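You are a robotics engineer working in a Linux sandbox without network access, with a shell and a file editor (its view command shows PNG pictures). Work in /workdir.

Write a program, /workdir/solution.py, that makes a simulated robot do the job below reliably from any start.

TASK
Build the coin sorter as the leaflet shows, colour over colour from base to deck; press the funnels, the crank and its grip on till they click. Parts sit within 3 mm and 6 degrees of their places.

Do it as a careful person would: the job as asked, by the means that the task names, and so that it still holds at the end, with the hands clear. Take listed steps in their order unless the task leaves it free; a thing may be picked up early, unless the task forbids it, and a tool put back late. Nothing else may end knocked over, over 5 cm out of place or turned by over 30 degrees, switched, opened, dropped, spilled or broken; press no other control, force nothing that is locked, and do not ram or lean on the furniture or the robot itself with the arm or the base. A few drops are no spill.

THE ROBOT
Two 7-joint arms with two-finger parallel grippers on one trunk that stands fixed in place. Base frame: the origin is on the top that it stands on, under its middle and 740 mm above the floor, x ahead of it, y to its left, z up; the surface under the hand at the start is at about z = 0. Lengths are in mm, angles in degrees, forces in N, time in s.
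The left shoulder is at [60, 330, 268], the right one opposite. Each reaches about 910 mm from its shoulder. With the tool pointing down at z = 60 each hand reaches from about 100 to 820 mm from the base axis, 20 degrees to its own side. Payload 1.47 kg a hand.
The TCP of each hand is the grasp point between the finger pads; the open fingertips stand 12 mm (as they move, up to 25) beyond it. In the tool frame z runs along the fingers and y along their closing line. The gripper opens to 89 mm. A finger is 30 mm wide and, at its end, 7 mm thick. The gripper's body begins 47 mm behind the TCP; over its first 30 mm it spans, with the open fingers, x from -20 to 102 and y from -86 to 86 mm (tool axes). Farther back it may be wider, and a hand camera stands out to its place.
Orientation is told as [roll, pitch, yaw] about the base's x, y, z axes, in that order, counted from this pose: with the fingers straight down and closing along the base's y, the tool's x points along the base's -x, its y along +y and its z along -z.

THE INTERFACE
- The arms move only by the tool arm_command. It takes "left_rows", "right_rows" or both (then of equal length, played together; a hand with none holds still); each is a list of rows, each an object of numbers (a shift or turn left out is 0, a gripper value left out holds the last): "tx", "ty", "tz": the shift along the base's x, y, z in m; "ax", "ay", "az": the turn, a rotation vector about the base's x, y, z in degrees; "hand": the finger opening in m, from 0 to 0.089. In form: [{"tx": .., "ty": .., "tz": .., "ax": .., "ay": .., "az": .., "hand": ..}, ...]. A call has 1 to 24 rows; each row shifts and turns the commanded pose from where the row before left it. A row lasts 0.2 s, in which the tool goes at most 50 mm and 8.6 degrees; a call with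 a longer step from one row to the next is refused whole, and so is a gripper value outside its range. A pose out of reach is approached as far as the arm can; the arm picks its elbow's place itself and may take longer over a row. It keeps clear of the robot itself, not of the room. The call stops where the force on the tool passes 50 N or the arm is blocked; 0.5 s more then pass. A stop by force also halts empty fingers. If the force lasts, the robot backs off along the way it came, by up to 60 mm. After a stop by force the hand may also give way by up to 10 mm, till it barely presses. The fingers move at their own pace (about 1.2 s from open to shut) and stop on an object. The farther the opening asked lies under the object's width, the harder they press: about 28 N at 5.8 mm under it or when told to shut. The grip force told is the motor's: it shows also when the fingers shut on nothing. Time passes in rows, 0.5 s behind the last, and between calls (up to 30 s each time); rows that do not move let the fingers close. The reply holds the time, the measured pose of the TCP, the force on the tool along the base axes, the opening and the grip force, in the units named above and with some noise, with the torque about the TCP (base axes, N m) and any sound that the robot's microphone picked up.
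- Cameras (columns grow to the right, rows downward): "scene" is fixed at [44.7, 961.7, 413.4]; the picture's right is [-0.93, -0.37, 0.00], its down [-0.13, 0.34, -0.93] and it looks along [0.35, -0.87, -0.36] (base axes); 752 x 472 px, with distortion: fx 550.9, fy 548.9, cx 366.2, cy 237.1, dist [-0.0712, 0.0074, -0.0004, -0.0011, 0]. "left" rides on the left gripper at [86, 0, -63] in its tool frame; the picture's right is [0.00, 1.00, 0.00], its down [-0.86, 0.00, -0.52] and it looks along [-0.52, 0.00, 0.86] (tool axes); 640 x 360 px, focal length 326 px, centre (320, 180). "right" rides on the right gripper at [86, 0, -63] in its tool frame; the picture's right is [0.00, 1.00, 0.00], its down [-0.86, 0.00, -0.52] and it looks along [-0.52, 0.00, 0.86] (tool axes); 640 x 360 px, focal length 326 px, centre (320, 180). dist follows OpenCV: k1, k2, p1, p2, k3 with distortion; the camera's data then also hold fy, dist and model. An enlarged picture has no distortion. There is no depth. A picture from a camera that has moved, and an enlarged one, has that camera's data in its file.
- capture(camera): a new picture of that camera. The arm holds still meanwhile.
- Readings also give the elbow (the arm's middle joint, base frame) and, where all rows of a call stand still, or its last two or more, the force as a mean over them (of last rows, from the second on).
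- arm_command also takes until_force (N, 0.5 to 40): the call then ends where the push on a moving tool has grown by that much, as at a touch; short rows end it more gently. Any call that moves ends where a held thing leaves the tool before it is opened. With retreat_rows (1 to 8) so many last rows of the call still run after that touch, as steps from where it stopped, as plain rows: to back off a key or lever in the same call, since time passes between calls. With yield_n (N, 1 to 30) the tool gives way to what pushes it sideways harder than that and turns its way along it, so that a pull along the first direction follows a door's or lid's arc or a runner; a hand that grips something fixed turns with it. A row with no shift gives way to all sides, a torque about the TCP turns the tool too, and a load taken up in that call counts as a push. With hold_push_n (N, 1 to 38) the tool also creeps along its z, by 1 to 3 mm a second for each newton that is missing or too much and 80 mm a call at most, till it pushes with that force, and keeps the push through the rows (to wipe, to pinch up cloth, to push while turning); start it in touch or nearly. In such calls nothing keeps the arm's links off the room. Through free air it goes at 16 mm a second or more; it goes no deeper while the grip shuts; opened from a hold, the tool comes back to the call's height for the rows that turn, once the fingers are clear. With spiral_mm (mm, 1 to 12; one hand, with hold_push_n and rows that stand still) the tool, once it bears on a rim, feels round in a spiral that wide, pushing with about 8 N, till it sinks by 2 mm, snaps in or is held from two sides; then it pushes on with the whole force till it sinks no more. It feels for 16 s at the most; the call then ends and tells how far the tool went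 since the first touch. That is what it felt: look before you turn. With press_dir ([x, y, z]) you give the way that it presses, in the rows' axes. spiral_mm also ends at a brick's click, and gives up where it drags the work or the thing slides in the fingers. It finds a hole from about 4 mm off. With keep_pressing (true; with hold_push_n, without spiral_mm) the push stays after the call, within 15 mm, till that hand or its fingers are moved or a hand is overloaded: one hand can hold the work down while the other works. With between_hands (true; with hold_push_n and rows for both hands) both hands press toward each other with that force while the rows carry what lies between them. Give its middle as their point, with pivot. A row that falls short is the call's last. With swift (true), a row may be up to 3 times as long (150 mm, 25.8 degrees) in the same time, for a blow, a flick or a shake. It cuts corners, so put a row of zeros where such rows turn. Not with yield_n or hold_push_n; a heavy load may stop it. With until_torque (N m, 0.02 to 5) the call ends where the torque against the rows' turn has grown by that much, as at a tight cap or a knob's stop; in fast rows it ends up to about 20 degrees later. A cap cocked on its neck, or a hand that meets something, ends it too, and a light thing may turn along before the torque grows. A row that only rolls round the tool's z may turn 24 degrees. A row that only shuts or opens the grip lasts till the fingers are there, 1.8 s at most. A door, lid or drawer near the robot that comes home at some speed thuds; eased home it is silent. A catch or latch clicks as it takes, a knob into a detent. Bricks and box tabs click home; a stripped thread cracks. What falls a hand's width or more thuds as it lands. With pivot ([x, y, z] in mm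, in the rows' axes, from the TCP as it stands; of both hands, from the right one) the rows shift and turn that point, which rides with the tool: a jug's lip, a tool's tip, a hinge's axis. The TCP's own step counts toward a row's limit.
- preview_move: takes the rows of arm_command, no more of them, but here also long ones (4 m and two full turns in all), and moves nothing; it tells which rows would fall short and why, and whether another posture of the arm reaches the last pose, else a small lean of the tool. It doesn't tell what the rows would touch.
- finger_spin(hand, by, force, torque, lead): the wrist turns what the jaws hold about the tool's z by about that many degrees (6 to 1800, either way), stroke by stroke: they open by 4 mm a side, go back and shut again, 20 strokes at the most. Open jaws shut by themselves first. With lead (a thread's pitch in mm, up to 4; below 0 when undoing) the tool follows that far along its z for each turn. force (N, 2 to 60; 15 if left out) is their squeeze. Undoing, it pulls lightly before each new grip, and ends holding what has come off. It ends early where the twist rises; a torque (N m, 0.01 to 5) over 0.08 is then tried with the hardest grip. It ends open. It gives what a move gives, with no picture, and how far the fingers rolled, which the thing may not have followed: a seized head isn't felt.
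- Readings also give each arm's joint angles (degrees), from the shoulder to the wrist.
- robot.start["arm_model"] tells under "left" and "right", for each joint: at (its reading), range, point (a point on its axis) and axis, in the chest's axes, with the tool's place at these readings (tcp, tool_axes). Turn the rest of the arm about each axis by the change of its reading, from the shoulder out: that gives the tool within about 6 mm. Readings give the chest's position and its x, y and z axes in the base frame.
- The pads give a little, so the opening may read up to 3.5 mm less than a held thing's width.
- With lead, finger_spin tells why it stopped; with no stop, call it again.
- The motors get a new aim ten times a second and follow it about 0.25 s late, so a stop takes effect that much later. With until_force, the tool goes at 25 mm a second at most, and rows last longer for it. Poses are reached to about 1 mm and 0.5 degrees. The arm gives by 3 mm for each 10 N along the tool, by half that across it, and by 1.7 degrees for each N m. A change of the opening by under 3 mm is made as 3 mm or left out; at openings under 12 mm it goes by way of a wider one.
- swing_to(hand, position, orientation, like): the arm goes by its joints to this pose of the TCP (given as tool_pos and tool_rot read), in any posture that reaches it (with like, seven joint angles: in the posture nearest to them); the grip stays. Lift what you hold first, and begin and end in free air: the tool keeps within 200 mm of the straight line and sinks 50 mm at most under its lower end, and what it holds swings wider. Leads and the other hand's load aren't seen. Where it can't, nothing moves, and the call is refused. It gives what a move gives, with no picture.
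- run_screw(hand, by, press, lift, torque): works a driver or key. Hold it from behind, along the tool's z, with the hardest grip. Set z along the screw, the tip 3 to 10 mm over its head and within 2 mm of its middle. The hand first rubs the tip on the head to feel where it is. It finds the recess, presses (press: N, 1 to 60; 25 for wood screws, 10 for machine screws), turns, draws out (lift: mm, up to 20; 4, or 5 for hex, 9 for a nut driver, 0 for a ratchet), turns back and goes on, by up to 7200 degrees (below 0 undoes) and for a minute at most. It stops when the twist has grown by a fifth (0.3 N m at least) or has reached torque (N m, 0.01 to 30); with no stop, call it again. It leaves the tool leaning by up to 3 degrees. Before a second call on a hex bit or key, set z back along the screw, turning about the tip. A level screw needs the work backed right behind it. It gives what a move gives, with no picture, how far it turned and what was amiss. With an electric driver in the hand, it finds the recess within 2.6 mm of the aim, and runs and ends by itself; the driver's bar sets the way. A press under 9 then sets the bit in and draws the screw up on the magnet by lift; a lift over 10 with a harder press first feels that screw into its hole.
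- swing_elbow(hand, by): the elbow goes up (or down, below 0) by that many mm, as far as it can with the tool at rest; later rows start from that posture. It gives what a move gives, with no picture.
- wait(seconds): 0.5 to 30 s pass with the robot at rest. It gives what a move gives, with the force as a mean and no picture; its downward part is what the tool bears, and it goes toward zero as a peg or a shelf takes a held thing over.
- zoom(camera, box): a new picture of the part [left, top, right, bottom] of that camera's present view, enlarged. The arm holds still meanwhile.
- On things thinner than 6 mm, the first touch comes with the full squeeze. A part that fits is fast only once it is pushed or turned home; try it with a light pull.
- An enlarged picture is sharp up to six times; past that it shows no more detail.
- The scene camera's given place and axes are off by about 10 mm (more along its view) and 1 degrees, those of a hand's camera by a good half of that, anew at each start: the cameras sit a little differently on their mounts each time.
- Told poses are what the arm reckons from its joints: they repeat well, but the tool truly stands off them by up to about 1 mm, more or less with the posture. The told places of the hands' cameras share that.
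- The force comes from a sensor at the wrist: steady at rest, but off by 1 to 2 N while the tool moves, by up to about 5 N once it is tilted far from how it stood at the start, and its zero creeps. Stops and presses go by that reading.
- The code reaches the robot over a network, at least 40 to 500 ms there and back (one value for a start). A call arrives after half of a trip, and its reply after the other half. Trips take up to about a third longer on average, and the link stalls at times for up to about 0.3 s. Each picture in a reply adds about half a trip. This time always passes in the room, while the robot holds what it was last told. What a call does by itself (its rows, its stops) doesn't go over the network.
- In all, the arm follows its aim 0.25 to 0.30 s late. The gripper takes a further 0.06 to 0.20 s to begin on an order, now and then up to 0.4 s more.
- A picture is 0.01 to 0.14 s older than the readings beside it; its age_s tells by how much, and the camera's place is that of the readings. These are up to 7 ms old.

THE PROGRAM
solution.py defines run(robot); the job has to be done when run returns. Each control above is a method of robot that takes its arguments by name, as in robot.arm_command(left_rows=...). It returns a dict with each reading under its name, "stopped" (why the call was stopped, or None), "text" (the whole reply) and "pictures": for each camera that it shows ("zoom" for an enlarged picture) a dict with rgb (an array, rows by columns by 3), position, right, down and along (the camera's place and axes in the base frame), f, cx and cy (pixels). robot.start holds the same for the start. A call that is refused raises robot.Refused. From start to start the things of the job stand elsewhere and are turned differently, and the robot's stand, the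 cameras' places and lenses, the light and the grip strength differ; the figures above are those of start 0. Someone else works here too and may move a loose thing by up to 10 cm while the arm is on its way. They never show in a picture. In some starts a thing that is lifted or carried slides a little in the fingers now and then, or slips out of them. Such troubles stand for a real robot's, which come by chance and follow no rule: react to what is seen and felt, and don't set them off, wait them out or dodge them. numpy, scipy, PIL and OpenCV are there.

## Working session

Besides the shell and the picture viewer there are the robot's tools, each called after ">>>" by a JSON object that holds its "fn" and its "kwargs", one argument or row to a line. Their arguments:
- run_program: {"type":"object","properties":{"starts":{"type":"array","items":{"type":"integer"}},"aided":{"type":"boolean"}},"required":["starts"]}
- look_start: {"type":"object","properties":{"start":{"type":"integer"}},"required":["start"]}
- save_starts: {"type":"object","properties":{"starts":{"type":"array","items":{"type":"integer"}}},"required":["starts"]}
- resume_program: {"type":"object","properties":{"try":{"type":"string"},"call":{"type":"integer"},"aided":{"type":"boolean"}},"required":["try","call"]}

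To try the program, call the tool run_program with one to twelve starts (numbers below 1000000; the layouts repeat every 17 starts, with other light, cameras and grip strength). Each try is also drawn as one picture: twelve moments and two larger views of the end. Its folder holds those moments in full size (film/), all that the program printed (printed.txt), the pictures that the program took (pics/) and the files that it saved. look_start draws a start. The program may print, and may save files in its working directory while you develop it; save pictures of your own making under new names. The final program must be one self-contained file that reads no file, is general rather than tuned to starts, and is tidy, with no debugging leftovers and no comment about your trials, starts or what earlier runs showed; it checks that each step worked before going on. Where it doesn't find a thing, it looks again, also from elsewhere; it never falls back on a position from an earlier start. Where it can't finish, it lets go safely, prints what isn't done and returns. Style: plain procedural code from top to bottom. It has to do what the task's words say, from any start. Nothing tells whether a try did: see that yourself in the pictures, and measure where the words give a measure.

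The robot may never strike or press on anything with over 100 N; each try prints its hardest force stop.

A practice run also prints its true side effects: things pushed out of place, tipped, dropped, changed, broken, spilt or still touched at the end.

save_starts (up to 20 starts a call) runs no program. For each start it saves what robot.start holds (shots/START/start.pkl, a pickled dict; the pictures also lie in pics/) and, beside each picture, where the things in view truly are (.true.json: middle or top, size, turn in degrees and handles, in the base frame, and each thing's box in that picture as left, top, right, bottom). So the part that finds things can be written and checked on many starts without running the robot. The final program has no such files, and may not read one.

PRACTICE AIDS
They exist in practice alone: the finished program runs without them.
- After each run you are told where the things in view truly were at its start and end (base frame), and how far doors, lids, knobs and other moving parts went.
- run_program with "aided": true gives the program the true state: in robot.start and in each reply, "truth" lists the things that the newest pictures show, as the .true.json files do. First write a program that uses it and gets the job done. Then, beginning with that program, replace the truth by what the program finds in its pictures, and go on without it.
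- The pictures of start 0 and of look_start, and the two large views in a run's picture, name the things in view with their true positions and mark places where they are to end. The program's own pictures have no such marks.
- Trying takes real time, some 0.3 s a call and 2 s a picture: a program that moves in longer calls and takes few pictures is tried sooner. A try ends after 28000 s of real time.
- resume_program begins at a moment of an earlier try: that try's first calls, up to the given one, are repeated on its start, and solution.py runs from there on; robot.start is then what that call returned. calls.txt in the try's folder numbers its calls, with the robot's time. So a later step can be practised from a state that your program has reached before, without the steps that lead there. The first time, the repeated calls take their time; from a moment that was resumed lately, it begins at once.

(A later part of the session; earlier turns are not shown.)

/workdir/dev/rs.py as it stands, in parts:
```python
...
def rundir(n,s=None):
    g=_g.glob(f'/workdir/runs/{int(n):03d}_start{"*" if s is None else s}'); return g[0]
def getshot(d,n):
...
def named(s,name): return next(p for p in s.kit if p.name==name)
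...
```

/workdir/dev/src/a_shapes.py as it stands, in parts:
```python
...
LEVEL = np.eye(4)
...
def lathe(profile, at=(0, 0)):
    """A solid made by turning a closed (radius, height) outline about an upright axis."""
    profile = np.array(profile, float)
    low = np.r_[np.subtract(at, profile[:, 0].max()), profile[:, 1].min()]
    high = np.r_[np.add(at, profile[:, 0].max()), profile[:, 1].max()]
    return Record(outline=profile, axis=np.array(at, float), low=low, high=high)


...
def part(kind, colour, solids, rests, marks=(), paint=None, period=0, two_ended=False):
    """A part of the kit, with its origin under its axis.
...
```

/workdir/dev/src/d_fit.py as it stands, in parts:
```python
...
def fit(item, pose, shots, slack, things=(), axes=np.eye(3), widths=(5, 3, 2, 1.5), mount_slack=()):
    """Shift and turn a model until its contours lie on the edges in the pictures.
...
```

View /tmp/v.png

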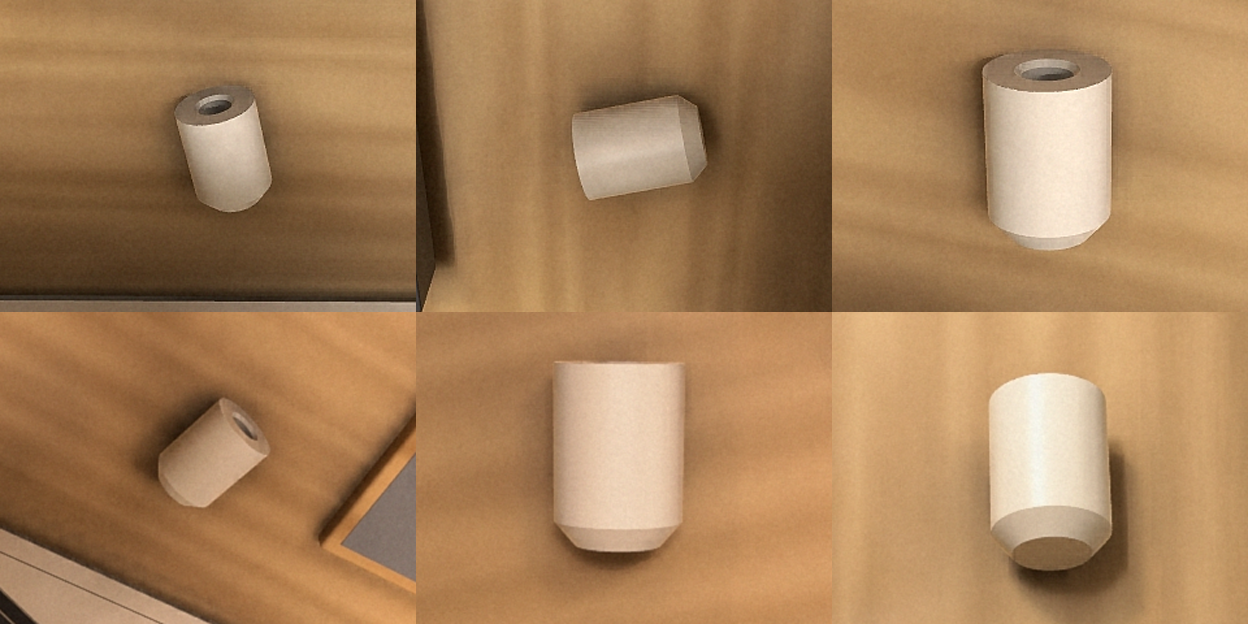

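```bash
cd /workdir/dev; cat > t11.py <<'P'
from rs import *
from scipy.optimize import minimize
sets=[(0,(19,20)),(0,(21,)),(4,(21,22)),(4,(110,)),(3,(97,)),(3,(21,22)),(6,(21,22))]
data=[]
for s,ns in sets:
    S=[getshot(rundir(15,s),n) for n in ns]; data.append((S,named(getshot(rundir(15,s),max(ns)+(ns[0]<30 and len(ns)>1)),'grip').pose))
def model(r,L,c,rt,h1,h0):
    return part('grip','cream',[lathe([(h1,0),(r,0),(r,L-c),(rt,L),(0,L),(0,11),(h0,11),(h0,h1-h0)])],[LEVEL])
def ev(v,pr=False):
    it=model(*v); out=[]
    for S,p in data:
        p=p.copy(); p[2,3]=v[0]+.4
        p,sh=fit(it,p,S,[3,3,.02 if not pr else 5,.05,.05,3],widths=(10,7,5,3,2,1.5)); out.append(sh)
        if pr: print(round(sh,2),p[:3,3])
    return np.mean(out)
v=np.array([10.5,29,3.5,7,5.3,4.1]); best=ev(v); print(best)
for st in (.3,.3,.15,.1):
  for k in range(6):
    for sg in (1,-1):
        w=v.copy(); w[k]+=sg*st; e=ev(w)
        if e>best: best,v=e,w; break
print(v,best); ev(v,True)
P
python t11.py; cd ..; grep -v "bear " runs/015_start0/log.txt | awk '$1>985 && $1<1125' | cut -c1-200; for s in 4 6; do grep -A7 -B3 "do_step.*does not lie" runs/015_start$s/log.txt | grep -v grip | cut -c1-170; done
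```

```text
0.7435089374243565
[10.5  29.3   4.25  6.8   5.4   4.25] 0.7661115835286335
0.78 [478.17  38.38  11.28]
0.93 [478.13  38.38  11.21]
0.78 [497.97 225.56  10.03]
0.79 [497.07 225.31  11.56]
0.85 [455.86 116.    11.65]
0.65 [454.92 116.14  11.82]
0.76 [517.94 200.93  10.69]
 989.4 #573   follow crank shot88 = True q0.76 <[390.2 304.2  10.4] z[  0   0 100] a-6.2> 
 996.3 #576   follow crank shot89 = True q0.70 <[388.8 304.3   7.8] z[  0   0 100] a-6.1> 
1006.7 #582      | arm_command heard: thud / stopped in row 5 (left hand): the held thing left the tool thud
1006.7 #582  do_step crank !! the left hand was stopped on its way
1006.7 #582  > withdraw left
1012.4 #586  > locate crank
1022.5 #592   check_loose_parts  = None ['crank'] 
1022.5 #592   find crank 90-91 (0.70,<[385.6 304.2   8.6] z[  0   0 100] a-5.2>) [30s]
1060.5 #598   inspect crank = True shot93 q0.76 <[386.1 305.6   7.3] z[  0   0 100] a-5.8> [2s]
1060.5 #598  locate crank = True  [33s]
1060.5 #598  > do_step crank
1060.5 #598   plan_transfer crank = plan left c40 tool <[389.1 305.3  34.7] z[   0    0 -100] a-5.8> q[ 30. -25. -25. 150. -13.  53.   9.]  
1065.6 #602   follow crank shot94 = True q0.78 <[387.  305.6  10.4] z[  0   0 100] a-5.9> 
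1072.5 #605   follow crank shot95 = True q0.69 <[386.4 305.3   8.8] z[  0   0 100] a-5.7> 
1086.4 #613   carry left = <[345.1  90.5 158.6] z[  0   0 100] a-90.1> [ 64. -19. -22. 136.  -8.  62. -43.] 
1088.7 #616   measure_load shot96 d [-0.1 -0.2  0.5] [-0.1 -0.7 -0.6] share 0.70 fits 1 w 22.0
1088.7 #616   measure_anchor star wheel = True 0.74 <[346.6  89.5 114.4] z[  0   0 100] a-90.0> 
1093.9 #619       | arm_command stopped in row 8 (left hand): touch 
1115.0 #637       | arm_command heard: snap 
1117.3 #639   push_home <[346.5  86.4 185.5] z[   0   -1 -100] a-90.6> = True <[346.2  86.  184.5] z[   0   -1 -100] a-90.7>snap 
1122.9 #644   measure_anchor star wheel = True 0.77 <[346.7  89.3 114.2] z[  0   0 100] a-90.5> 
1122.9 #644   sits_right crank (shot97) = True q0.79 off [0.7 0.  0.4] (0.78,0.06) 
1122.9 #644  > do_step grip
1122.9 #644   plan_transfer grip = None  
1122.9 #644  do_step grip !! the grip cannot be reached
1122.9 #644  > withdraw left
 513.7 #313   plan_transfer blue funnel = plan right c36 tool <[352.5 -98.4  44.5] z[   0    0 -100] a-8.9> q[ 29. -14.  10. 143.   3.  51.  45.]  
 520.0 #317   follow blue funnel shot55 = True q0.84 <[350.8 -99.8   8.5] z[  0   0 100] a171.1> 
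 526.0 #320   follow blue funnel shot56 = False q0.00 <[350.8 -99.8   8.5] z[  0   0 100] a171.1> 
 526.0 #320  do_step blue funnel !! the blue funnel does not lie as it did
 526.0 #320  > withdraw right
 530.1 #323  > locate blue funnel
 538.5 #329   check_loose_parts  = None ['blue funnel'] 
 538.5 #329   find blue funnel 57-58 (0.69,<[349.8 -99.1   8.7] z[  0   0 100] a-5.1>) [2s]
 549.0 #335   inspect blue funnel = True shot60 q0.78 <[350.6 -98.9   7.7] z[  0   0 100] a-1.9> [2s]
 549.0 #335  locate blue funnel = True  [6s]
 549.0 #335  > do_step orange funnel
--
 693.8 #438  > do_step pillar
 693.8 #438   plan_transfer pillar = plan right c42 tool <[407.8 -96.2  97.2] z[   0    0 -100] a-41.0> q[ 34.  -6.  -0. 132.  -0.  54.  75.]  [2s]
 700.5 #442   follow pillar shot73 = False q0.86 <[ 406.4 -102.5    7.6] z[  0   0 100] a0.7> 
 700.5 #442  do_step pillar !! the pillar does not lie as it did
 700.5 #442  > withdraw right
 704.3 #445  > do_step pillar
 704.3 #445   plan_transfer pillar = plan right c46 tool <[406.9 -35.5 106.7] z[   0    0 -100] a-44.4> q[-25.  -1.  65. 124.   1.  57.  84.]  [2s]
 710.5 #449   follow pillar shot74 = True q0.86 <[406.6 -36.3   7.2] z[  0   0 100] a135.6> 
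 714.2 #452   follow pillar shot75 = True q0.90 <[407.3 -37.    9.2] z[  0   0 100] a135.6> 
 725.2 #459   carry right = <[348.3  55.    8.1] z[  0   0 100] a156.9> [-11.   5.  66. 113.  -5.  65.  80.] 
 730.7 #462   measure_load shot76 d [-0.3  0.5 -0. ] [ 0.3 -0.1  0. ] share 0.70 fits 1 w 18.0
--
1066.3 #707  > withdraw left
 642.9 #376  > do_step pillar
 642.9 #376   plan_transfer pillar = plan right c52 tool <[407.8 -36.9 100.4] z[   0    0 -100] a-26.8> q[-53. -18.  88. 124.  21.  59.  51.]  [2s]
 651.2 #380   follow pillar shot59 = False q0.91 <[409.2 -35.9   9.8] z[  0   0 100] a-8.2> 
 651.2 #380  do_step pillar !! the pillar does not lie as it did
 651.2 #380  > withdraw right
 655.4 #383  > do_step pillar
 655.4 #383   plan_transfer pillar = plan right c37 tool <[ 408.5 -171.5  101.9] z[   0    0 -100] a-48.9> q[-44. -31.  62. 137.  31.  63.  48.]  [3s]
 661.9 #387   follow pillar shot60 = True q0.91 <[ 409.  -168.4    9.3] z[  0   0 100] a131.1> 
 665.8 #390   follow pillar shot61 = True q0.92 <[ 408.8 -168.3    8.9] z[  0   0 100] a131.1> 
 678.5 #397   carry right = <[266.1  67.7   9.4] z[  0   0 100] a175.1> [-26. -30.  77. 119.  31.  72.  43.] 
 684.2 #400   measure_load shot62 d [-1.1 -0.7  0.6] [-0.6  0.4  0. ] share 0.91 fits 1 w 17.9
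```

```bash
cd /workdir; ls dev dev/src; wc -l dev/src/*
```

```text
dev:
build.sh
cal0.pkl
carve.py
collect.py
dv.py
ed.py
harness.py
kin.py
kin2.py
lib0.py
lib1.py
lib2.py
m1.py
m2.py
m3.py
meas.py
mont.py
ortho.py
ovl.py
plot.py
rs.py
src
t1.py
t10.py
t11.py
t2.py
t3.py
t4.py
t5.py
t6.py
t7.py
t8.py
t9.py

dev/src:
a_shapes.py
b_arm.py
c_look.py
d_fit.py
e_find.py
f_survey.py
g_plan.py
h_handle.py
i_main.py
  296 dev/src/a_shapes.py
  356 dev/src/b_arm.py
   94 dev/src/c_look.py
  164 dev/src/d_fit.py
  207 dev/src/e_find.py
  155 dev/src/f_survey.py
  131 dev/src/g_plan.py
  264 dev/src/h_handle.py
  154 dev/src/i_main.py
 1821 total
```

```bash
cd /workdir/dev; cat src/a_*.py src/b_*.py
```

```text
"""Build the coin sorter from its kit, in the order that the leaflet shows.

Lengths are in mm, angles in degrees, forces in N. A pose is a 4 x 4 matrix.
"""
from operator import itemgetter

import cv2
import numpy as np
from scipy.optimize import least_squares
from scipy.spatial.transform import Rotation


class Record:
    """A bundle of named values."""

    def __init__(self, **values):
        vars(self).update(values)


class Setback(Exception):
    """A step did not work out; the text says why."""


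# ---------------------------------------------------------------- poses

UP = np.array([0.0, 0.0, 1.0])
LEVEL = np.eye(4)


def turn(axis, angle):
    """Poses turned about x, y or z (axis 0, 1 or 2) by one angle or by an array of them."""
    angle = np.radians(np.asarray(angle, float))
    i, j = (axis + 1) % 3, (axis + 2) % 3
    pose = np.tile(np.eye(4), angle.shape + (1, 1))
    pose[..., i, i] = pose[..., j, j] = np.cos(angle)
    pose[..., j, i] = np.sin(angle)
    pose[..., i, j] = -np.sin(angle)
    return pose


def shift(x=0.0, y=0.0, z=0.0):
    pose = np.eye(4)
    pose[:3, 3] = x, y, z
    return pose


def varied(pose, change, pivot=(0, 0, 0)):
    """The pose shifted by change[:3] and turned by change[3:] about a point of its own."""
    centre = place(pose, np.asarray(pivot, float))
    spin = np.eye(4)
    spin[:3, :3] = Rotation.from_rotvec(change[3:], degrees=True).as_matrix()
    return shift(*(centre + change[:3])) @ spin @ shift(*-centre) @ pose


def place(pose, points):
    """Points of a pose's own frame in the outer frame; a stack of poses gives a stack of them."""
    origin = pose[..., :3, 3] if pose.ndim == 2 else pose[..., None, :3, 3]
    return points @ np.swapaxes(pose[..., :3, :3], -1, -2) + origin


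def norm(vectors):
    return np.sqrt((np.asarray(vectors) ** 2).sum(-1))


def unit(vectors):
    return vectors / np.maximum(norm(vectors), 1e-9)[..., None]


def angle_between(a, b):
    return np.degrees(np.arccos(np.clip((a * b).sum(-1), -1, 1)))


def around(radius, angles):
    angles = np.radians(np.asarray(angles, float))
    return np.stack([radius * np.cos(angles), radius * np.sin(angles)], -1)


inverse = np.linalg.inv
first = itemgetter(0)
FINGERS_DOWN = turn(1, 180)


# ---------------------------------------------------------------- solids and the kit

def lathe(profile, at=(0, 0)):
    """A solid made by turning a closed (radius, height) outline about an upright axis."""
    profile = np.array(profile, float)
    low = np.r_[np.subtract(at, profile[:, 0].max()), profile[:, 1].min()]
    high = np.r_[np.add(at, profile[:, 0].max()), profile[:, 1].max()]
    return Record(outline=profile, axis=np.array(at, float), low=low, high=high)


def slab(outline, bottom, top):
    """A solid made by raising a closed (x, y) outline."""
    outline = np.array(outline, float)
    return Record(outline=outline, axis=None, low=np.r_[outline.min(0), bottom], high=np.r_[outline.max(0), top])


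def block(x0, x1, y0, y1, bottom, top):
    return slab([(x0, y0), (x1, y0), (x1, y1), (x0, y1)], bottom, top)


def thing(name, solids, pose=None, **more):
    low = np.min([s.low for s in solids], 0)
    high = np.max([s.high for s in solids], 0)
    return Record(name=name, solids=solids, pose=pose, low=low, high=high, middle=(low + high) / 2,
                  missing=pose is None, **more)


def outline_distance(outline, points, closed_on_axis):
    """Signed distance of plane points from a closed outline."""
    x, y = points[:, 0], points[:, 1]
    nearest = np.full(len(points), np.inf)
    inside = np.zeros(len(points), bool)
    for (ax, ay), (bx, by) in zip(outline, np.roll(outline, -1, 0)):
        if closed_on_axis and ax == bx == 0:
            continue
        dx, dy = bx - ax, by - ay
        t = np.clip(((x - ax) * dx + (y - ay) * dy) / (dx * dx + dy * dy), 0, 1)
        nearest = np.minimum(nearest, (x - ax - t * dx) ** 2 + (y - ay - t * dy) ** 2)
        if dy:
            inside ^= ((ay > y) != (by > y)) & (x < ax + (y - ay) * dx / dy)
    return np.sqrt(nearest) * np.where(inside, -1, 1)


def distance(things, points, limit):
    """Signed distance of points from the nearest of the things, told up to the limit (one for each point)."""
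    flat = points.reshape(-1, 3)
    best = np.broadcast_to(limit, points.shape[:-1]).astype(float).ravel()
    if not len(flat):
        return best.reshape(points.shape[:-1])
    low, high = flat.min(0) - best.max(), flat.max(0) + best.max()
    for item in things:
        centre = place(item.pose, item.middle)
        half = np.abs(item.pose[:3, :3]) @ (item.high - item.middle)
        if (centre + half < low).any() or (centre - half > high).any():
            continue
        own = (flat - item.pose[:3, 3]) @ item.pose[:3, :3]
        for solid in item.solids:
            gap = np.maximum(solid.low - own, own - solid.high)
            near = np.flatnonzero(np.maximum(np.maximum(gap[:, 0], gap[:, 1]), gap[:, 2]) < best)
            if not len(near):
                continue
            if solid.axis is None:
                side, cap = outline_distance(solid.outline, own[near, :2], False), gap[near, 2]
                found = np.hypot(np.maximum(side, 0), np.maximum(cap, 0)) + np.minimum(np.maximum(side, cap), 0)
            else:
                found = outline_distance(solid.outline, np.c_[norm(own[near, :2] - solid.axis), own[near, 2]], True)
            best[near] = np.minimum(best[near], found)
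    return best.reshape(points.shape[:-1])


def surface(solids, spacing):
    """Points spread over the faces of the solids."""
    points = []
    for solid in solids:
        for a, b in zip(solid.outline, np.roll(solid.outline, -1, 0)):
            for u, v in np.linspace(a, b, int(norm(b - a) / spacing) + 1, endpoint=False):
                if solid.axis is None:
                    points += [(u, v, solid.low[2]), (u, v, solid.high[2])]
                else:
                    count = 4 * int(np.pi * u / spacing / 2 + 1) if u else 1
                    points += [(*xy, v) for xy in solid.axis + around(u, np.arange(count) * 360 / count)]
    return np.array(points)


# The sorter's frame: x to its right and y to its back, as the leaflet's view from above has them.
SOCKETS = {'green': (-30, -30), 'red': (30, -30), 'blue': (30, 30), 'orange': (-30, 30)}
TUBE_RADIUS = {'green': 12.45, 'red': 13.03, 'blue': 14.1, 'orange': 15.63}
CORNERS = [(-73, -73), (73, -73), (73, 73), (-73, 73)]
TRAY_TOP = 8.0
CRANK_ARM = 44.0


def part(kind, colour, solids, rests, marks=(), paint=None, period=0, two_ended=False):
    """A part of the kit, with its origin under its axis.

    rests are the turns with which it may lie about, the likeliest first; marks are circles
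    (x, y, z, radius) that show on it; paint holds points of it by their colour; period is the turn about
    its axis after which it looks the same (0 where it is round).
    """
    name = f'{colour} {kind}' if kind in ('tube', 'funnel') else kind
    skin = surface(solids, 9.0)
    paint = paint or {colour: skin[np.random.default_rng(0).permutation(len(skin))[:24]]}
    return thing(name, solids, kind=kind, colour=colour, rests=rests, marks=marks, paint=paint, period=period,
                 two_ended=two_ended, skin=skin, ruled_out=[], origin=None)


def end_over_end(item):
    return shift(z=item.high[2]) @ turn(0, 180)


def same_poses(item, pose):
    """The poses in which a part, turned about its axis, is just as in this one."""
    return pose @ turn(2, np.arange(0, 360, item.period or 15))


def aligned(item, pose, reference):
    """Of the poses in which a part is just as in this one, the one that is nearest to the reference."""
    if item.two_ended and pose[:3, 2] @ reference[:3, 2] < 0:
        pose = pose @ end_over_end(item)
    relative = inverse(pose) @ reference
    spin = np.degrees(np.arctan2(relative[1, 0] - relative[0, 1], relative[0, 0] + relative[1, 1]))
    return pose @ turn(2, item.period * round(spin / item.period) if item.period else spin)


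def pose_error(item, pose, goal):
    """How far a part is from a goal, in mm and in degrees."""
    relative = inverse(goal) @ aligned(item, pose, goal)
    return (norm(place(relative, item.middle) - item.middle),
            np.degrees(Rotation.from_matrix(relative[:3, :3]).magnitude()))


def posed(item, pose):
    return Record(**{**vars(item), 'pose': pose})


def middle_of(item):
    return place(item.pose, item.middle)


def underside(item, pose):
    return place(pose, item.skin)[:, 2].min()


def grounded(item, pose):
    """The pose shifted so that the part lies on the bench with its middle over the origin."""
    return shift(*-place(pose, item.middle)[:2], -underside(item, pose)) @ pose


def painted_rings(radius, height):
    return {colour: np.c_[xy + around(radius, np.arange(0, 360, 45)), np.full(8, height)]
            for colour, xy in SOCKETS.items()}


def make_leaflet():
    sheet = block(-210, 210, -3, 0, 0, 297)
    paper = {'cream': np.array([(x, 0, 4) for x in range(-200, 201, 20)], float)}
    return part('leaflet', 'cream', [sheet], turn(0, [28]), paint=paper, period=360)


def make_kit():
    """All parts, in the order of the leaflet."""
    rings = [(x, y, 21, r) for c, (x, y) in SOCKETS.items() for r in (25, TUBE_RADIUS[c] + 1.5)]
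    kit = [part('base', 'dark', [block(-92, 92, -92, 92, 0, 21)], [LEVEL],
                rings + [(x, y, 21, 6.3) for x, y in CORNERS], painted_rings(21, 21), period=360)]
    for colour, r in TUBE_RADIUS.items():
        profile = [(r - 3.1, 0), (r - 0.6, 0), (r, 0.8), (r, 63.2), (r - 0.6, 64), (r - 3.1, 64)]
        kit.append(part('tube', colour, [lathe(profile)], turn(0, [0, 90]), two_ended=True))
    for colour, r in TUBE_RADIUS.items():
        profile = [(r + 1.2, 0), (r + 3.2, 0), (r + 3.2, 9), (22, 18), (22, 26), (19.4, 26), (r - 3.3, 9),
                   (r + 0.3, 8)]
        kit.append(part('funnel', colour, [lathe(profile)], turn(0, [0, 16, 180, 75])))
    for _ in CORNERS:
        profile = [(0, 0), (4, 0), (5, 1), (5, 12), (9, 12), (9, 98), (5, 98), (5, 109), (4, 110), (0, 110)]
        kit.append(part('pillar', 'steel', [lathe(profile)], turn(0, [0, 90]), two_ended=True))
    lip = lathe([(64.5, 6), (66.5, 6), (66.5, 12), (64.5, 12)])
    post = lathe([(0, 6), (6, 6), (6, 32.4), (4.4, 34), (0, 34)])
    marks = [(x, y, 6, 17) for x, y in SOCKETS.values()] + [(x, y, 5.3, 5.5) for x, y in CORNERS]
    kit.append(part('deck', 'cream', [block(-85, 85, -85, 85, 0, 6), lip, post], [LEVEL], marks,
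                    painted_rings(15.5, 6), period=360))
    profile = [(59.7, 0), (62.2, 0), (63, 0.8), (63, 35.2), (62.2, 36), (59.7, 36)]
    kit.append(part('hopper ring', 'dark', [lathe(profile)], [LEVEL], two_ended=True))
    blade = [(57, -25.3), (57, -12.6), (57, 0), (57, 12.6), (57, 25.3), (29, 20), (29, 36.7), (29, 53.3), (29, 70)]
    star = [around(r, a + quarter) for quarter in (0, 90, 180, 270) for r, a in blade]
    hub = lathe([(0, 4), (13, 4), (13, 44), (5, 44), (5, 54), (4, 55), (0, 55)])
    kit.append(part('star wheel', 'yellow', [slab(star, 0, 4), hub], [LEVEL], period=90))
    pin = lathe([(0, 12), (4, 12), (4, 21), (3.2, 22), (0, 22)], at=(CRANK_ARM, 0))
    kit.append(part('crank', 'dark', [block(-11, 54, -11, 11, 0, 12), pin],
                    [*turn(0, [0, 90, -90]), turn(1, 191)], [(0, 0, 12, 6.4), (0, 0, 0, 6.4)], period=360))
    profile = [(5.3, 0), (11, 0), (11, 26), (8, 30), (0, 30), (0, 11), (4.2, 11), (4.2, 1)]
    kit.append(part('grip', 'cream', [lathe(profile)], turn(0, [90, 0, 180])))
    return kit


def make_steps(kit):
    """The leaflet's steps: which part goes where on which other part, how deep it goes in, and whether it clicks."""
    named = {item.name: item for item in kit}
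    base, deck, star, crank = (named[name] for name in ('base', 'deck', 'star wheel', 'crank'))
    pillars = [item for item in kit if item.kind == 'pillar']
    stages = [
        [(named[colour + ' tube'], base, shift(x, y, 9), 12, False) for colour, (x, y) in SOCKETS.items()],
        [(named[colour + ' funnel'], base, shift(x, y, 65), 8, True) for colour, (x, y) in SOCKETS.items()],
        [(pillar, base, shift(x, y, 9), 12, False) for pillar, (x, y) in zip(pillars, CORNERS)],
        [(deck, base, shift(z=107), 12, False)],
        [(named['hopper ring'], deck, shift(z=6), 6, False)],
        [(star, deck, shift(z=6.5), 28, False)],
        [(crank, star, shift(z=44), 11, True)],
        [(named['grip'], crank, shift(CRANK_ARM, 0, 12), 10, True)],
    ]
    return [Record(stage=number, item=item, anchor=anchor, offset=offset, depth=depth, clicks=clicks, clicked=False,
                   tries=0) for number, stage in enumerate(stages) for item, anchor, offset, depth, clicks in stage]


def goal_of(step):
    return step.anchor.pose @ step.offset
# ---------------------------------------------------------------- the arms

HANDS = ('right', 'left')
UPPER_ARM, FOREARM, WRIST = np.array([(52.5, 0, 293), (-77.5, 0, 342.5), (-76, 0, 247)])
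# Balls (link, x, y, z, radius) that cover the right arm; the left one is its mirror image.
LINK_BALLS = np.array([
    (0, 0, 0, -70, 50), (0, 0, 0, 0, 54), (1, 0, 45, 0, 52), (1, 0, 82, 0, 50), (1, 0, 78, 60, 48),
    (1, 0, 40, 115, 50), (1, 0, 0, 165, 48), (2, -52, 0, -80, 48), (2, -25, 0, -35, 50), (2, 0, 5, 0, 50),
    (3, 0, -35, 0, 50), (3, 0, -76, 0, 48), (3, -45, -62, 35, 48), (3, -72, -25, 85, 48), (3, -77, 0, 135, 46),
    (3, -77, 0, 185, 44), (4, 0, -10, -115, 42), (4, 0, -52, -70, 32), (4, 0, -72, -30, 30), (4, 0, -62, 0, 38),
    (5, 0, -10, 0, 44), (5, 0, 28, 0, 44), (5, -76, 0, -10, 46), (5, -76, 0, 35, 44), (5, -76, 0, 75, 42)], float)
# Balls (x, y, z, radius) in the tool frame: the gripper's body, the box on its back and the camera.
PALM_BALLS = np.array([
    (0, -28, -70, 25), (0, 0, -70, 25), (0, 28, -70, 25), (0, -20, -105, 35), (0, 20, -105, 35),
    (0, -16, -138, 38), (0, 16, -138, 38), (0, -48, -165, 14), (0, 48, -165, 14), (-38, 0, -96, 25),
    (-38, 0, -118, 25), (58, 0, -108, 14), (89, 0, -84, 23)], float)
OPEN = 88.0
ROOMY = 30.0


def fingertip(opening):
    """How far the fingertips stand beyond the TCP; they swing on links."""
    return np.sqrt(55 ** 2 - (opening / 2 - 9) ** 2) - 30


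def finger_solids(opening):
    tip, y = fingertip(opening), opening / 2
    pieces = [(15, 0, 7, tip - 10, tip), (15, 0, 14, tip - 34, tip - 10), (12, -1, 19, tip - 52, tip - 34),
              (9, 4, 40, tip - 75, tip - 52)]
    return [block(-half, half, *sorted((side * (y + inner), side * (y + outer))), z0, z1)
            for half, inner, outer, z0, z1 in pieces for side in (-1, 1)]


def gripper_balls(opening):
    """Balls in the tool frame that cover the gripper at this opening; the fingers are set with points."""
    tip, balls = fingertip(opening), []
    for side in (-1, 1):
        for out, back in ((0, 0), (7, 0), (0, 9), (14, 10), (0, 20), (14, 20), (0, 33), (14, 33)):
            balls += [(x, side * (opening / 2 + out), tip - back, 0) for x in np.linspace(-15, 15, 7)]
        balls += [(0, side * (opening / 2 + out), tip - back, 12) for out, back in ((8, 44), (22, 58), (35, 72))]
    return np.vstack([PALM_BALLS, balls])


def make_room():
    """What stands fixed, apart from the bench: the robot's feet and mast, and the room that the arms must keep to."""
    foot = lathe([(0, 0), (64, 0), (64, 11), (47, 12), (47, 200), (0, 200)])
    leads = block(-95, -40, -25, 25, 0, 70)
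    stand = [lathe([(0, 0), (52, 0), (52, 85), (0, 85)]), block(-95, 75, -28, 28, 60, 115)]
    mast = lathe([(0, 0), (28, 0), (28, 1100), (0, 1100)])
    bounds = [block(-900, 1500, -1500, -485, -50, 1500), block(725, 1500, -1500, 1500, -50, 1500)]
    return [thing('foot', [foot, leads], shift(60, -330, 0)), thing('foot', [foot, leads], shift(60, 330, 0)),
            thing('stand', stand, np.eye(4)), thing('mast', [mast], shift(0, 0, 100) @ turn(1, -16)),
            thing('bounds', bounds, np.eye(4))]


def make_arm(start, name):
    model = start['arm_model'][name]
    side = np.sign(model['axis'][0][2])
    return Record(name=name, shoulder=np.add(start['chest position'], model['point'][1]),
                  signs=np.array([side, 1, side, 1, side, 1, side]), limits=np.array(model['range']),
                  balls=LINK_BALLS * [1, 1, side, 1, 1], mount=np.eye(4), gains=np.ones(3),
                  rest=np.array(start[name + '_joint angles'], float), resting=True, aim=None,
                  load=None, grasp=None, width=0.0)


def link_poses(arm, joints):
    """The poses of the six links and of the tool, for one posture or a stack of them."""
    angles = np.asarray(joints, float) * arm.signs
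    offsets = {0: arm.shoulder, 3: UPPER_ARM, 4: FOREARM, 6: WRIST}
    poses, pose = [], np.eye(4)
    for i in range(7):
        pose = pose @ shift(*offsets.get(i, (0, 0, 0))) @ turn(1 if i % 2 else 2, angles[..., i])
        poses.append(pose)
    poses[2] = poses[2] @ shift(*UPPER_ARM)
    poses[6] = poses[6] @ turn(2, 180)
    return poses


def postures(arm, tool, margin=7.0):
    """All postures that give this pose of the tool, found by going through the last joint's range."""
    def bearing(v, i, j):
        return np.degrees(np.arctan2(v[..., i], v[..., j]))

    last = np.arange(-174.0, 175.0, 3.0)
    wrist = tool @ turn(2, 180 - last) @ shift(*-WRIST)
    reach = wrist[:, :3, 3] - arm.shoulder
    upper, fore = norm(UPPER_ARM), norm(FOREARM)
    found = []
    with np.errstate(invalid='ignore'):
        bend = np.degrees(np.arccos((norm(reach) ** 2 - upper ** 2 - fore ** 2) / (2 * upper * fore)))
        elbow = bend + bearing(UPPER_ARM, 0, 2) - bearing(FOREARM, 0, 2)
        in_forearm = turn(1, -elbow)[:, :3, :3] @ UPPER_ARM + FOREARM
        in_wrist = np.einsum('nij,ni->nj', wrist[:, :3, :3], reach)
        spread = np.degrees(np.arccos(in_forearm[:, 2] / np.hypot(in_wrist[:, 0], in_wrist[:, 2])))
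        for pitch in (spread - bearing(in_wrist, 0, 2), -spread - bearing(in_wrist, 0, 2)):
            pitched = np.einsum('nij,nj->ni', turn(1, pitch)[:, :3, :3], in_wrist)
            roll = bearing(in_forearm, 1, 0) - bearing(pitched, 1, 0)
            rest = wrist @ turn(1, -pitch) @ turn(2, -roll) @ turn(1, -elbow)
            for k in (1, -1):
                swivel = bearing(k * rest[:, :, 2], 1, 0)
                third = np.degrees(np.arctan2(k * rest[:, 2, 1], -k * rest[:, 2, 0]))
                found.append(np.c_[swivel, k * np.degrees(np.arccos(rest[:, 2, 2])), third, elbow, roll, pitch, last])
    joints = (np.concatenate(found) * arm.signs + 180) % 360 - 180
    return joints[((joints > arm.limits[:, 0] + margin) & (joints < arm.limits[:, 1] - margin)).all(1)]


def arm_balls(arm, joints):
    """Centres (posture, ball, xyz) and radii of the balls of the links and the palm, and the tool's poses."""
    poses = link_poses(arm, np.atleast_2d(joints))
    centres = [place(poses[i], arm.balls[arm.balls[:, 0] == i, 1:4]) for i in range(6)]
    centres.append(place(poses[6], PALM_BALLS[:, :3]))
    return np.concatenate(centres, 1), np.r_[arm.balls[:, 4], PALM_BALLS[:, 3]], poses[6]


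def obstacles(job, without=()):
    """Everything whose place is known, except what the hands carry."""
    skip = [*without, *(arm.load for arm in job.arms.values())]
    return [item for item in job.room + job.kit if not item.missing and item not in skip]


def seen_things(job, item=None):
    """What may hide a part or take up its place."""
    return [other for other in obstacles(job, [item]) if other.name not in ('bounds', 'unknown', 'holder')]


def room_for(things, centres, radii, limit=ROOMY):
    """The least gap between each set of balls and the things or the bench."""
    gaps = np.minimum(distance(things, centres, radii + limit), centres[..., 2]) - radii
    return gaps.min(-1)


def arm_room(job, arm, joints):
    """For each posture, the least gap around the arm's links: to the room, the other arm at rest and itself."""
    centres, radii, _ = arm_balls(arm, joints)
    link = np.r_[arm.balls[:, 0], np.full(len(PALM_BALLS), 6)]
    moving = (link >= 2) & (link <= 5)
    gap = room_for(obstacles(job), centres[:, moving], radii[moving])
    other = other_arm(job, arm)
    others, other_radii, tool = arm_balls(other, other.rest)
    others = np.concatenate([others, place(tool, np.array([(0, -30, -10), (0, 30, -10)]))], 1)
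    other_radii = np.r_[other_radii, 40, 40]
    pairs = [(link >= 2, others, other_radii + 15), (link >= 4, centres[:, link <= 2], radii[link <= 2]),
             (link == 6, centres[:, (link == 3) | (link == 4)], radii[(link == 3) | (link == 4)] - 10)]
    for own, fixed, fixed_radii in pairs:
        apart = norm(centres[:, own, None] - fixed[:, None]) - radii[own, None] - fixed_radii
        gap = np.minimum(gap, apart.min((1, 2)))
    return gap


def hand_balls(job, arm):
    """The gripper as it is now, with what it carries."""
    balls = gripper_balls(opening_of(job, arm))
    if arm.load is None:
        return balls
    skin = place(arm.grasp, arm.load.skin)
    return np.vstack([balls, np.c_[skin, np.zeros(len(skin))]])


def posture_cost(job, arm, joints):
    """Low for an upright elbow, a wrist that is not folded back, and joints clear of their ends and near at hand."""
    slack = np.minimum(joints - arm.limits[:, 0], arm.limits[:, 1] - joints)
    elbow_height = link_poses(arm, joints)[2][:, 2, 3]
    travel = np.abs(joints - joints_of(job, arm)) @ [1, 1, 1, 1, 1, 1, 0.25]
    return (np.maximum(25 - slack, 0).sum(1) + np.maximum(520 - elbow_height, 0) / 5 + travel / 12
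            + np.maximum(np.abs(joints[:, [0, 2, 4]]) - 90, 0).sum(1) / 3 + np.maximum(15 - joints[:, 5], 0) / 3)


def best_posture(job, arm, tools):
    """The best way to stand at the first of some poses so that the arm can go on through the others.

    Gives (cost, joints), or None.
    """
    starts = postures(arm, tools[0])
    if not len(starts):
        return None
    gap, current, drift = arm_room(job, arm, starts), starts, 0
    for tool in tools[1:]:
        options = postures(arm, tool)
        if not len(options):
            return None
        apart = norm(current[:, None] - options[None])
        current, drift = options[apart.argmin(1)], drift + apart.min(1)
        gap = np.minimum(gap, arm_room(job, arm, current))
    cost = (posture_cost(job, arm, starts) + posture_cost(job, arm, current)) / 2 + (ROOMY - gap) * 1.5 + drift / 10
    cost[(gap < 6) | (drift > 45 * (len(tools) - 1))] = np.inf
    for refused in job.refused:
        cost[np.abs(starts - refused).max(1) < 12] = np.inf
    best = cost.argmin()
    return (cost[best], starts[best]) if np.isfinite(cost[best]) else None


# ---------------------------------------------------------------- talking to the robot

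def order(job, control, **arguments):
    """Call the robot and keep its readings and the sounds that it heard."""
    try:
        reply = getattr(job.robot, control)(**arguments)
    except job.robot.Refused:
        raise Setback(f'the robot refused {control}') from None
    job.readings.update({key: value for key, value in reply.items() if key.startswith(HANDS)})
    job.sounds += ' ' + str(reply.get('heard', ''))
    for arm in job.arms.values():
        if arm.load is not None:
            arm.load.pose = tool_of(job, arm) @ arm.grasp
    return reply


def other_arm(job, arm):
    return next(other for other in job.arms.values() if other is not arm)


def free_arms(job):
    return [arm for arm in job.arms.values() if arm.load is None]


def joints_of(job, arm):
    return np.array(job.readings[arm.name + '_joint angles'], float)


def opening_of(job, arm):
    return float(job.readings[arm.name + '_grip_width'])


def force_of(job, arm):
    return np.array(job.readings[arm.name + '_contact_force'], float)


def tool_of(job, arm):
    roll, pitch, yaw = job.readings[arm.name + '_tool_rot']
    return shift(*job.readings[arm.name + '_tool_pos']) @ turn(2, yaw) @ turn(1, pitch) @ turn(0, roll) @ FINGERS_DOWN


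def rows_between(start, goal, stride):
    step = goal[:3, 3] - start[:3, 3]
    spin = Rotation.from_matrix(goal[:3, :3] @ start[:3, :3].T).as_rotvec(degrees=True)
    count = int(min(24, max(norm(step) / stride, norm(spin) / 4) + 1))
    values = np.r_[step / 1000, spin] / count
    return [dict(zip(('tx', 'ty', 'tz', 'ax', 'ay', 'az'), values.tolist()))] * count


def move(job, arm, goal, stride=20.0, **options):
    """Take the tool straight to a pose. Tells whether it went all the way without being stopped."""
    start = arm.aim
    reply = order(job, 'arm_command', **{arm.name + '_rows': rows_between(start, goal, stride)}, **options)
    tool = tool_of(job, arm)
    if not reply['stopped'] and 'short' not in reply['text']:
        arm.aim = goal
        return True
    arm.aim = tool
    if "row's line" in reply['text']:
        line = unit(goal[:3, 3] - start[:3, 3])
        arm.aim = shift(*(line * (line @ (tool - start)[:3, 3]))) @ start
    return False


def must_move(job, arm, goal, **options):
    if not move(job, arm, goal, **options):
        raise Setback(f'the {arm.name} hand was stopped on its way')


def pause(job):
    """Let the arms come to rest, and take fresh readings."""
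    order(job, 'wait', seconds=0.5)


def set_fingers(job, arm, opening):
    order(job, 'arm_command', **{arm.name + '_rows': [{'hand': float(np.clip(opening, 0, OPEN)) / 1000}]})


def swing_room(job, arm, balls, postures_on_way):
    tools = link_poses(arm, postures_on_way)[6]
    gaps = room_for(obstacles(job), place(tools, balls[:, :3]), balls[:, 3])
    return np.minimum(gaps, arm_room(job, arm, postures_on_way) + 10), tools


def plan_swings(job, arm, goal):
    """Postures by way of which the arm gets to the goal, in clear swings of its joints; or None."""
    start, balls = joints_of(job, arm), hand_balls(job, arm)
    end_gaps, end_tools = swing_room(job, arm, balls, np.array([start, goal]))
    margin = min(20.0, end_gaps.min() - 2)
    lean = angle_between(end_tools[:, :3, 2], -UP).max() + 30

    def clear(a, b):
        way = np.linspace(a, b, int(np.abs(b - a).max() / 4) + 3)
        tools = link_poses(arm, way)[6]
        path = tools[:, :3, 3]
        if (norm(path - np.linspace(path[0], path[-1], len(path))).max() > 150
                or path[:, 2].min() < min(path[0, 2], path[-1, 2]) - 35
                or angle_between(tools[:, :3, 2], -UP).max() > lean):
            return False
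        return all(swing_room(job, arm, balls, way[k::3])[0].min() >= margin for k in range(3))

    def straightened(path):
        if len(path) == 1:
            return []
        k = next(k for k in range(len(path) - 1, 0, -1) if k == 1 or clear(path[0], path[k]))
        return [path[k]] + straightened(path[k:])

    if clear(start, goal):
        return [goal]
    # Two trees of clear swings, first straight up from either end, then at random, until they meet.
    trees = [[[start]], [[goal]]]
    rises = [(side, height) for height in (50, 100, 170) for side in (0, 1)]
    for attempt in range(400):
        side = attempt % 2
        if attempt < len(rises):
            options = postures(arm, shift(z=rises[attempt][1]) @ end_tools[side])
            if not len(options):
                continue
            target = options[norm(options - trees[side][0][0]).argmin()]
        else:
            target = start + (goal - start) * job.dice.random() + job.dice.normal(0, 10 + attempt / 8, 7)
            target = np.clip(target, arm.limits[:, 0] + 8, arm.limits[:, 1] - 8)
        branch = min(trees[side], key=lambda path: norm(path[-1] - target))
        target = branch[-1] + (target - branch[-1]) * min(1, 60 / max(norm((target - branch[-1])[:6]), 1))
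        if not clear(branch[-1], target):
            continue
        trees[side].append(branch + [target])
        for facing in sorted(trees[1 - side], key=lambda path: norm(path[-1] - target))[:4]:
            if clear(target, facing[-1]):
                path = branch + [target] + facing[::-1]
                return straightened(path[::-1] if side else path)
    return None


def travel(job, arm, goal):
    """Bring the arm to a posture through free air; the other arm goes to its rest first."""
    park(job, other_arm(job, arm))
    arm.resting = False
    job.refused.append(goal)
    swings = plan_swings(job, arm, goal)
    if swings is None:
        raise Setback(f'the {arm.name} arm has no clear way')
    for joints in swings:
        tool = link_poses(arm, joints)[6]
        angles = Rotation.from_matrix((tool @ FINGERS_DOWN)[:3, :3]).as_euler('xyz', degrees=True)
        reply = order(job, 'swing_to', hand=arm.name, position=tool[:3, 3].tolist(), orientation=angles.tolist(),
                      like=joints.tolist())
        arm.aim = tool_of(job, arm) if reply['stopped'] else tool
        if reply['stopped']:
            raise Setback(f'the {arm.name} arm was stopped on its way')
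    job.refused.pop()


def park(job, arm):
    if not arm.resting:
        travel(job, arm, arm.rest)
        arm.resting = True


def choose_rest(job, arm):
    """Give the arm a place to wait in, high up on its own side, and take it there."""
    spot = shift(330, 1.25 * arm.shoulder[1] + 90 * (arm.shoulder[1] < 0), 350)
    options = [best_posture(job, arm, [spot @ turn(2, yaw) @ FINGERS_DOWN]) for yaw in range(0, 360, 30)]
    arm.rest, arm.resting = min(filter(None, options), key=first)[1], False
    park(job, arm)
```

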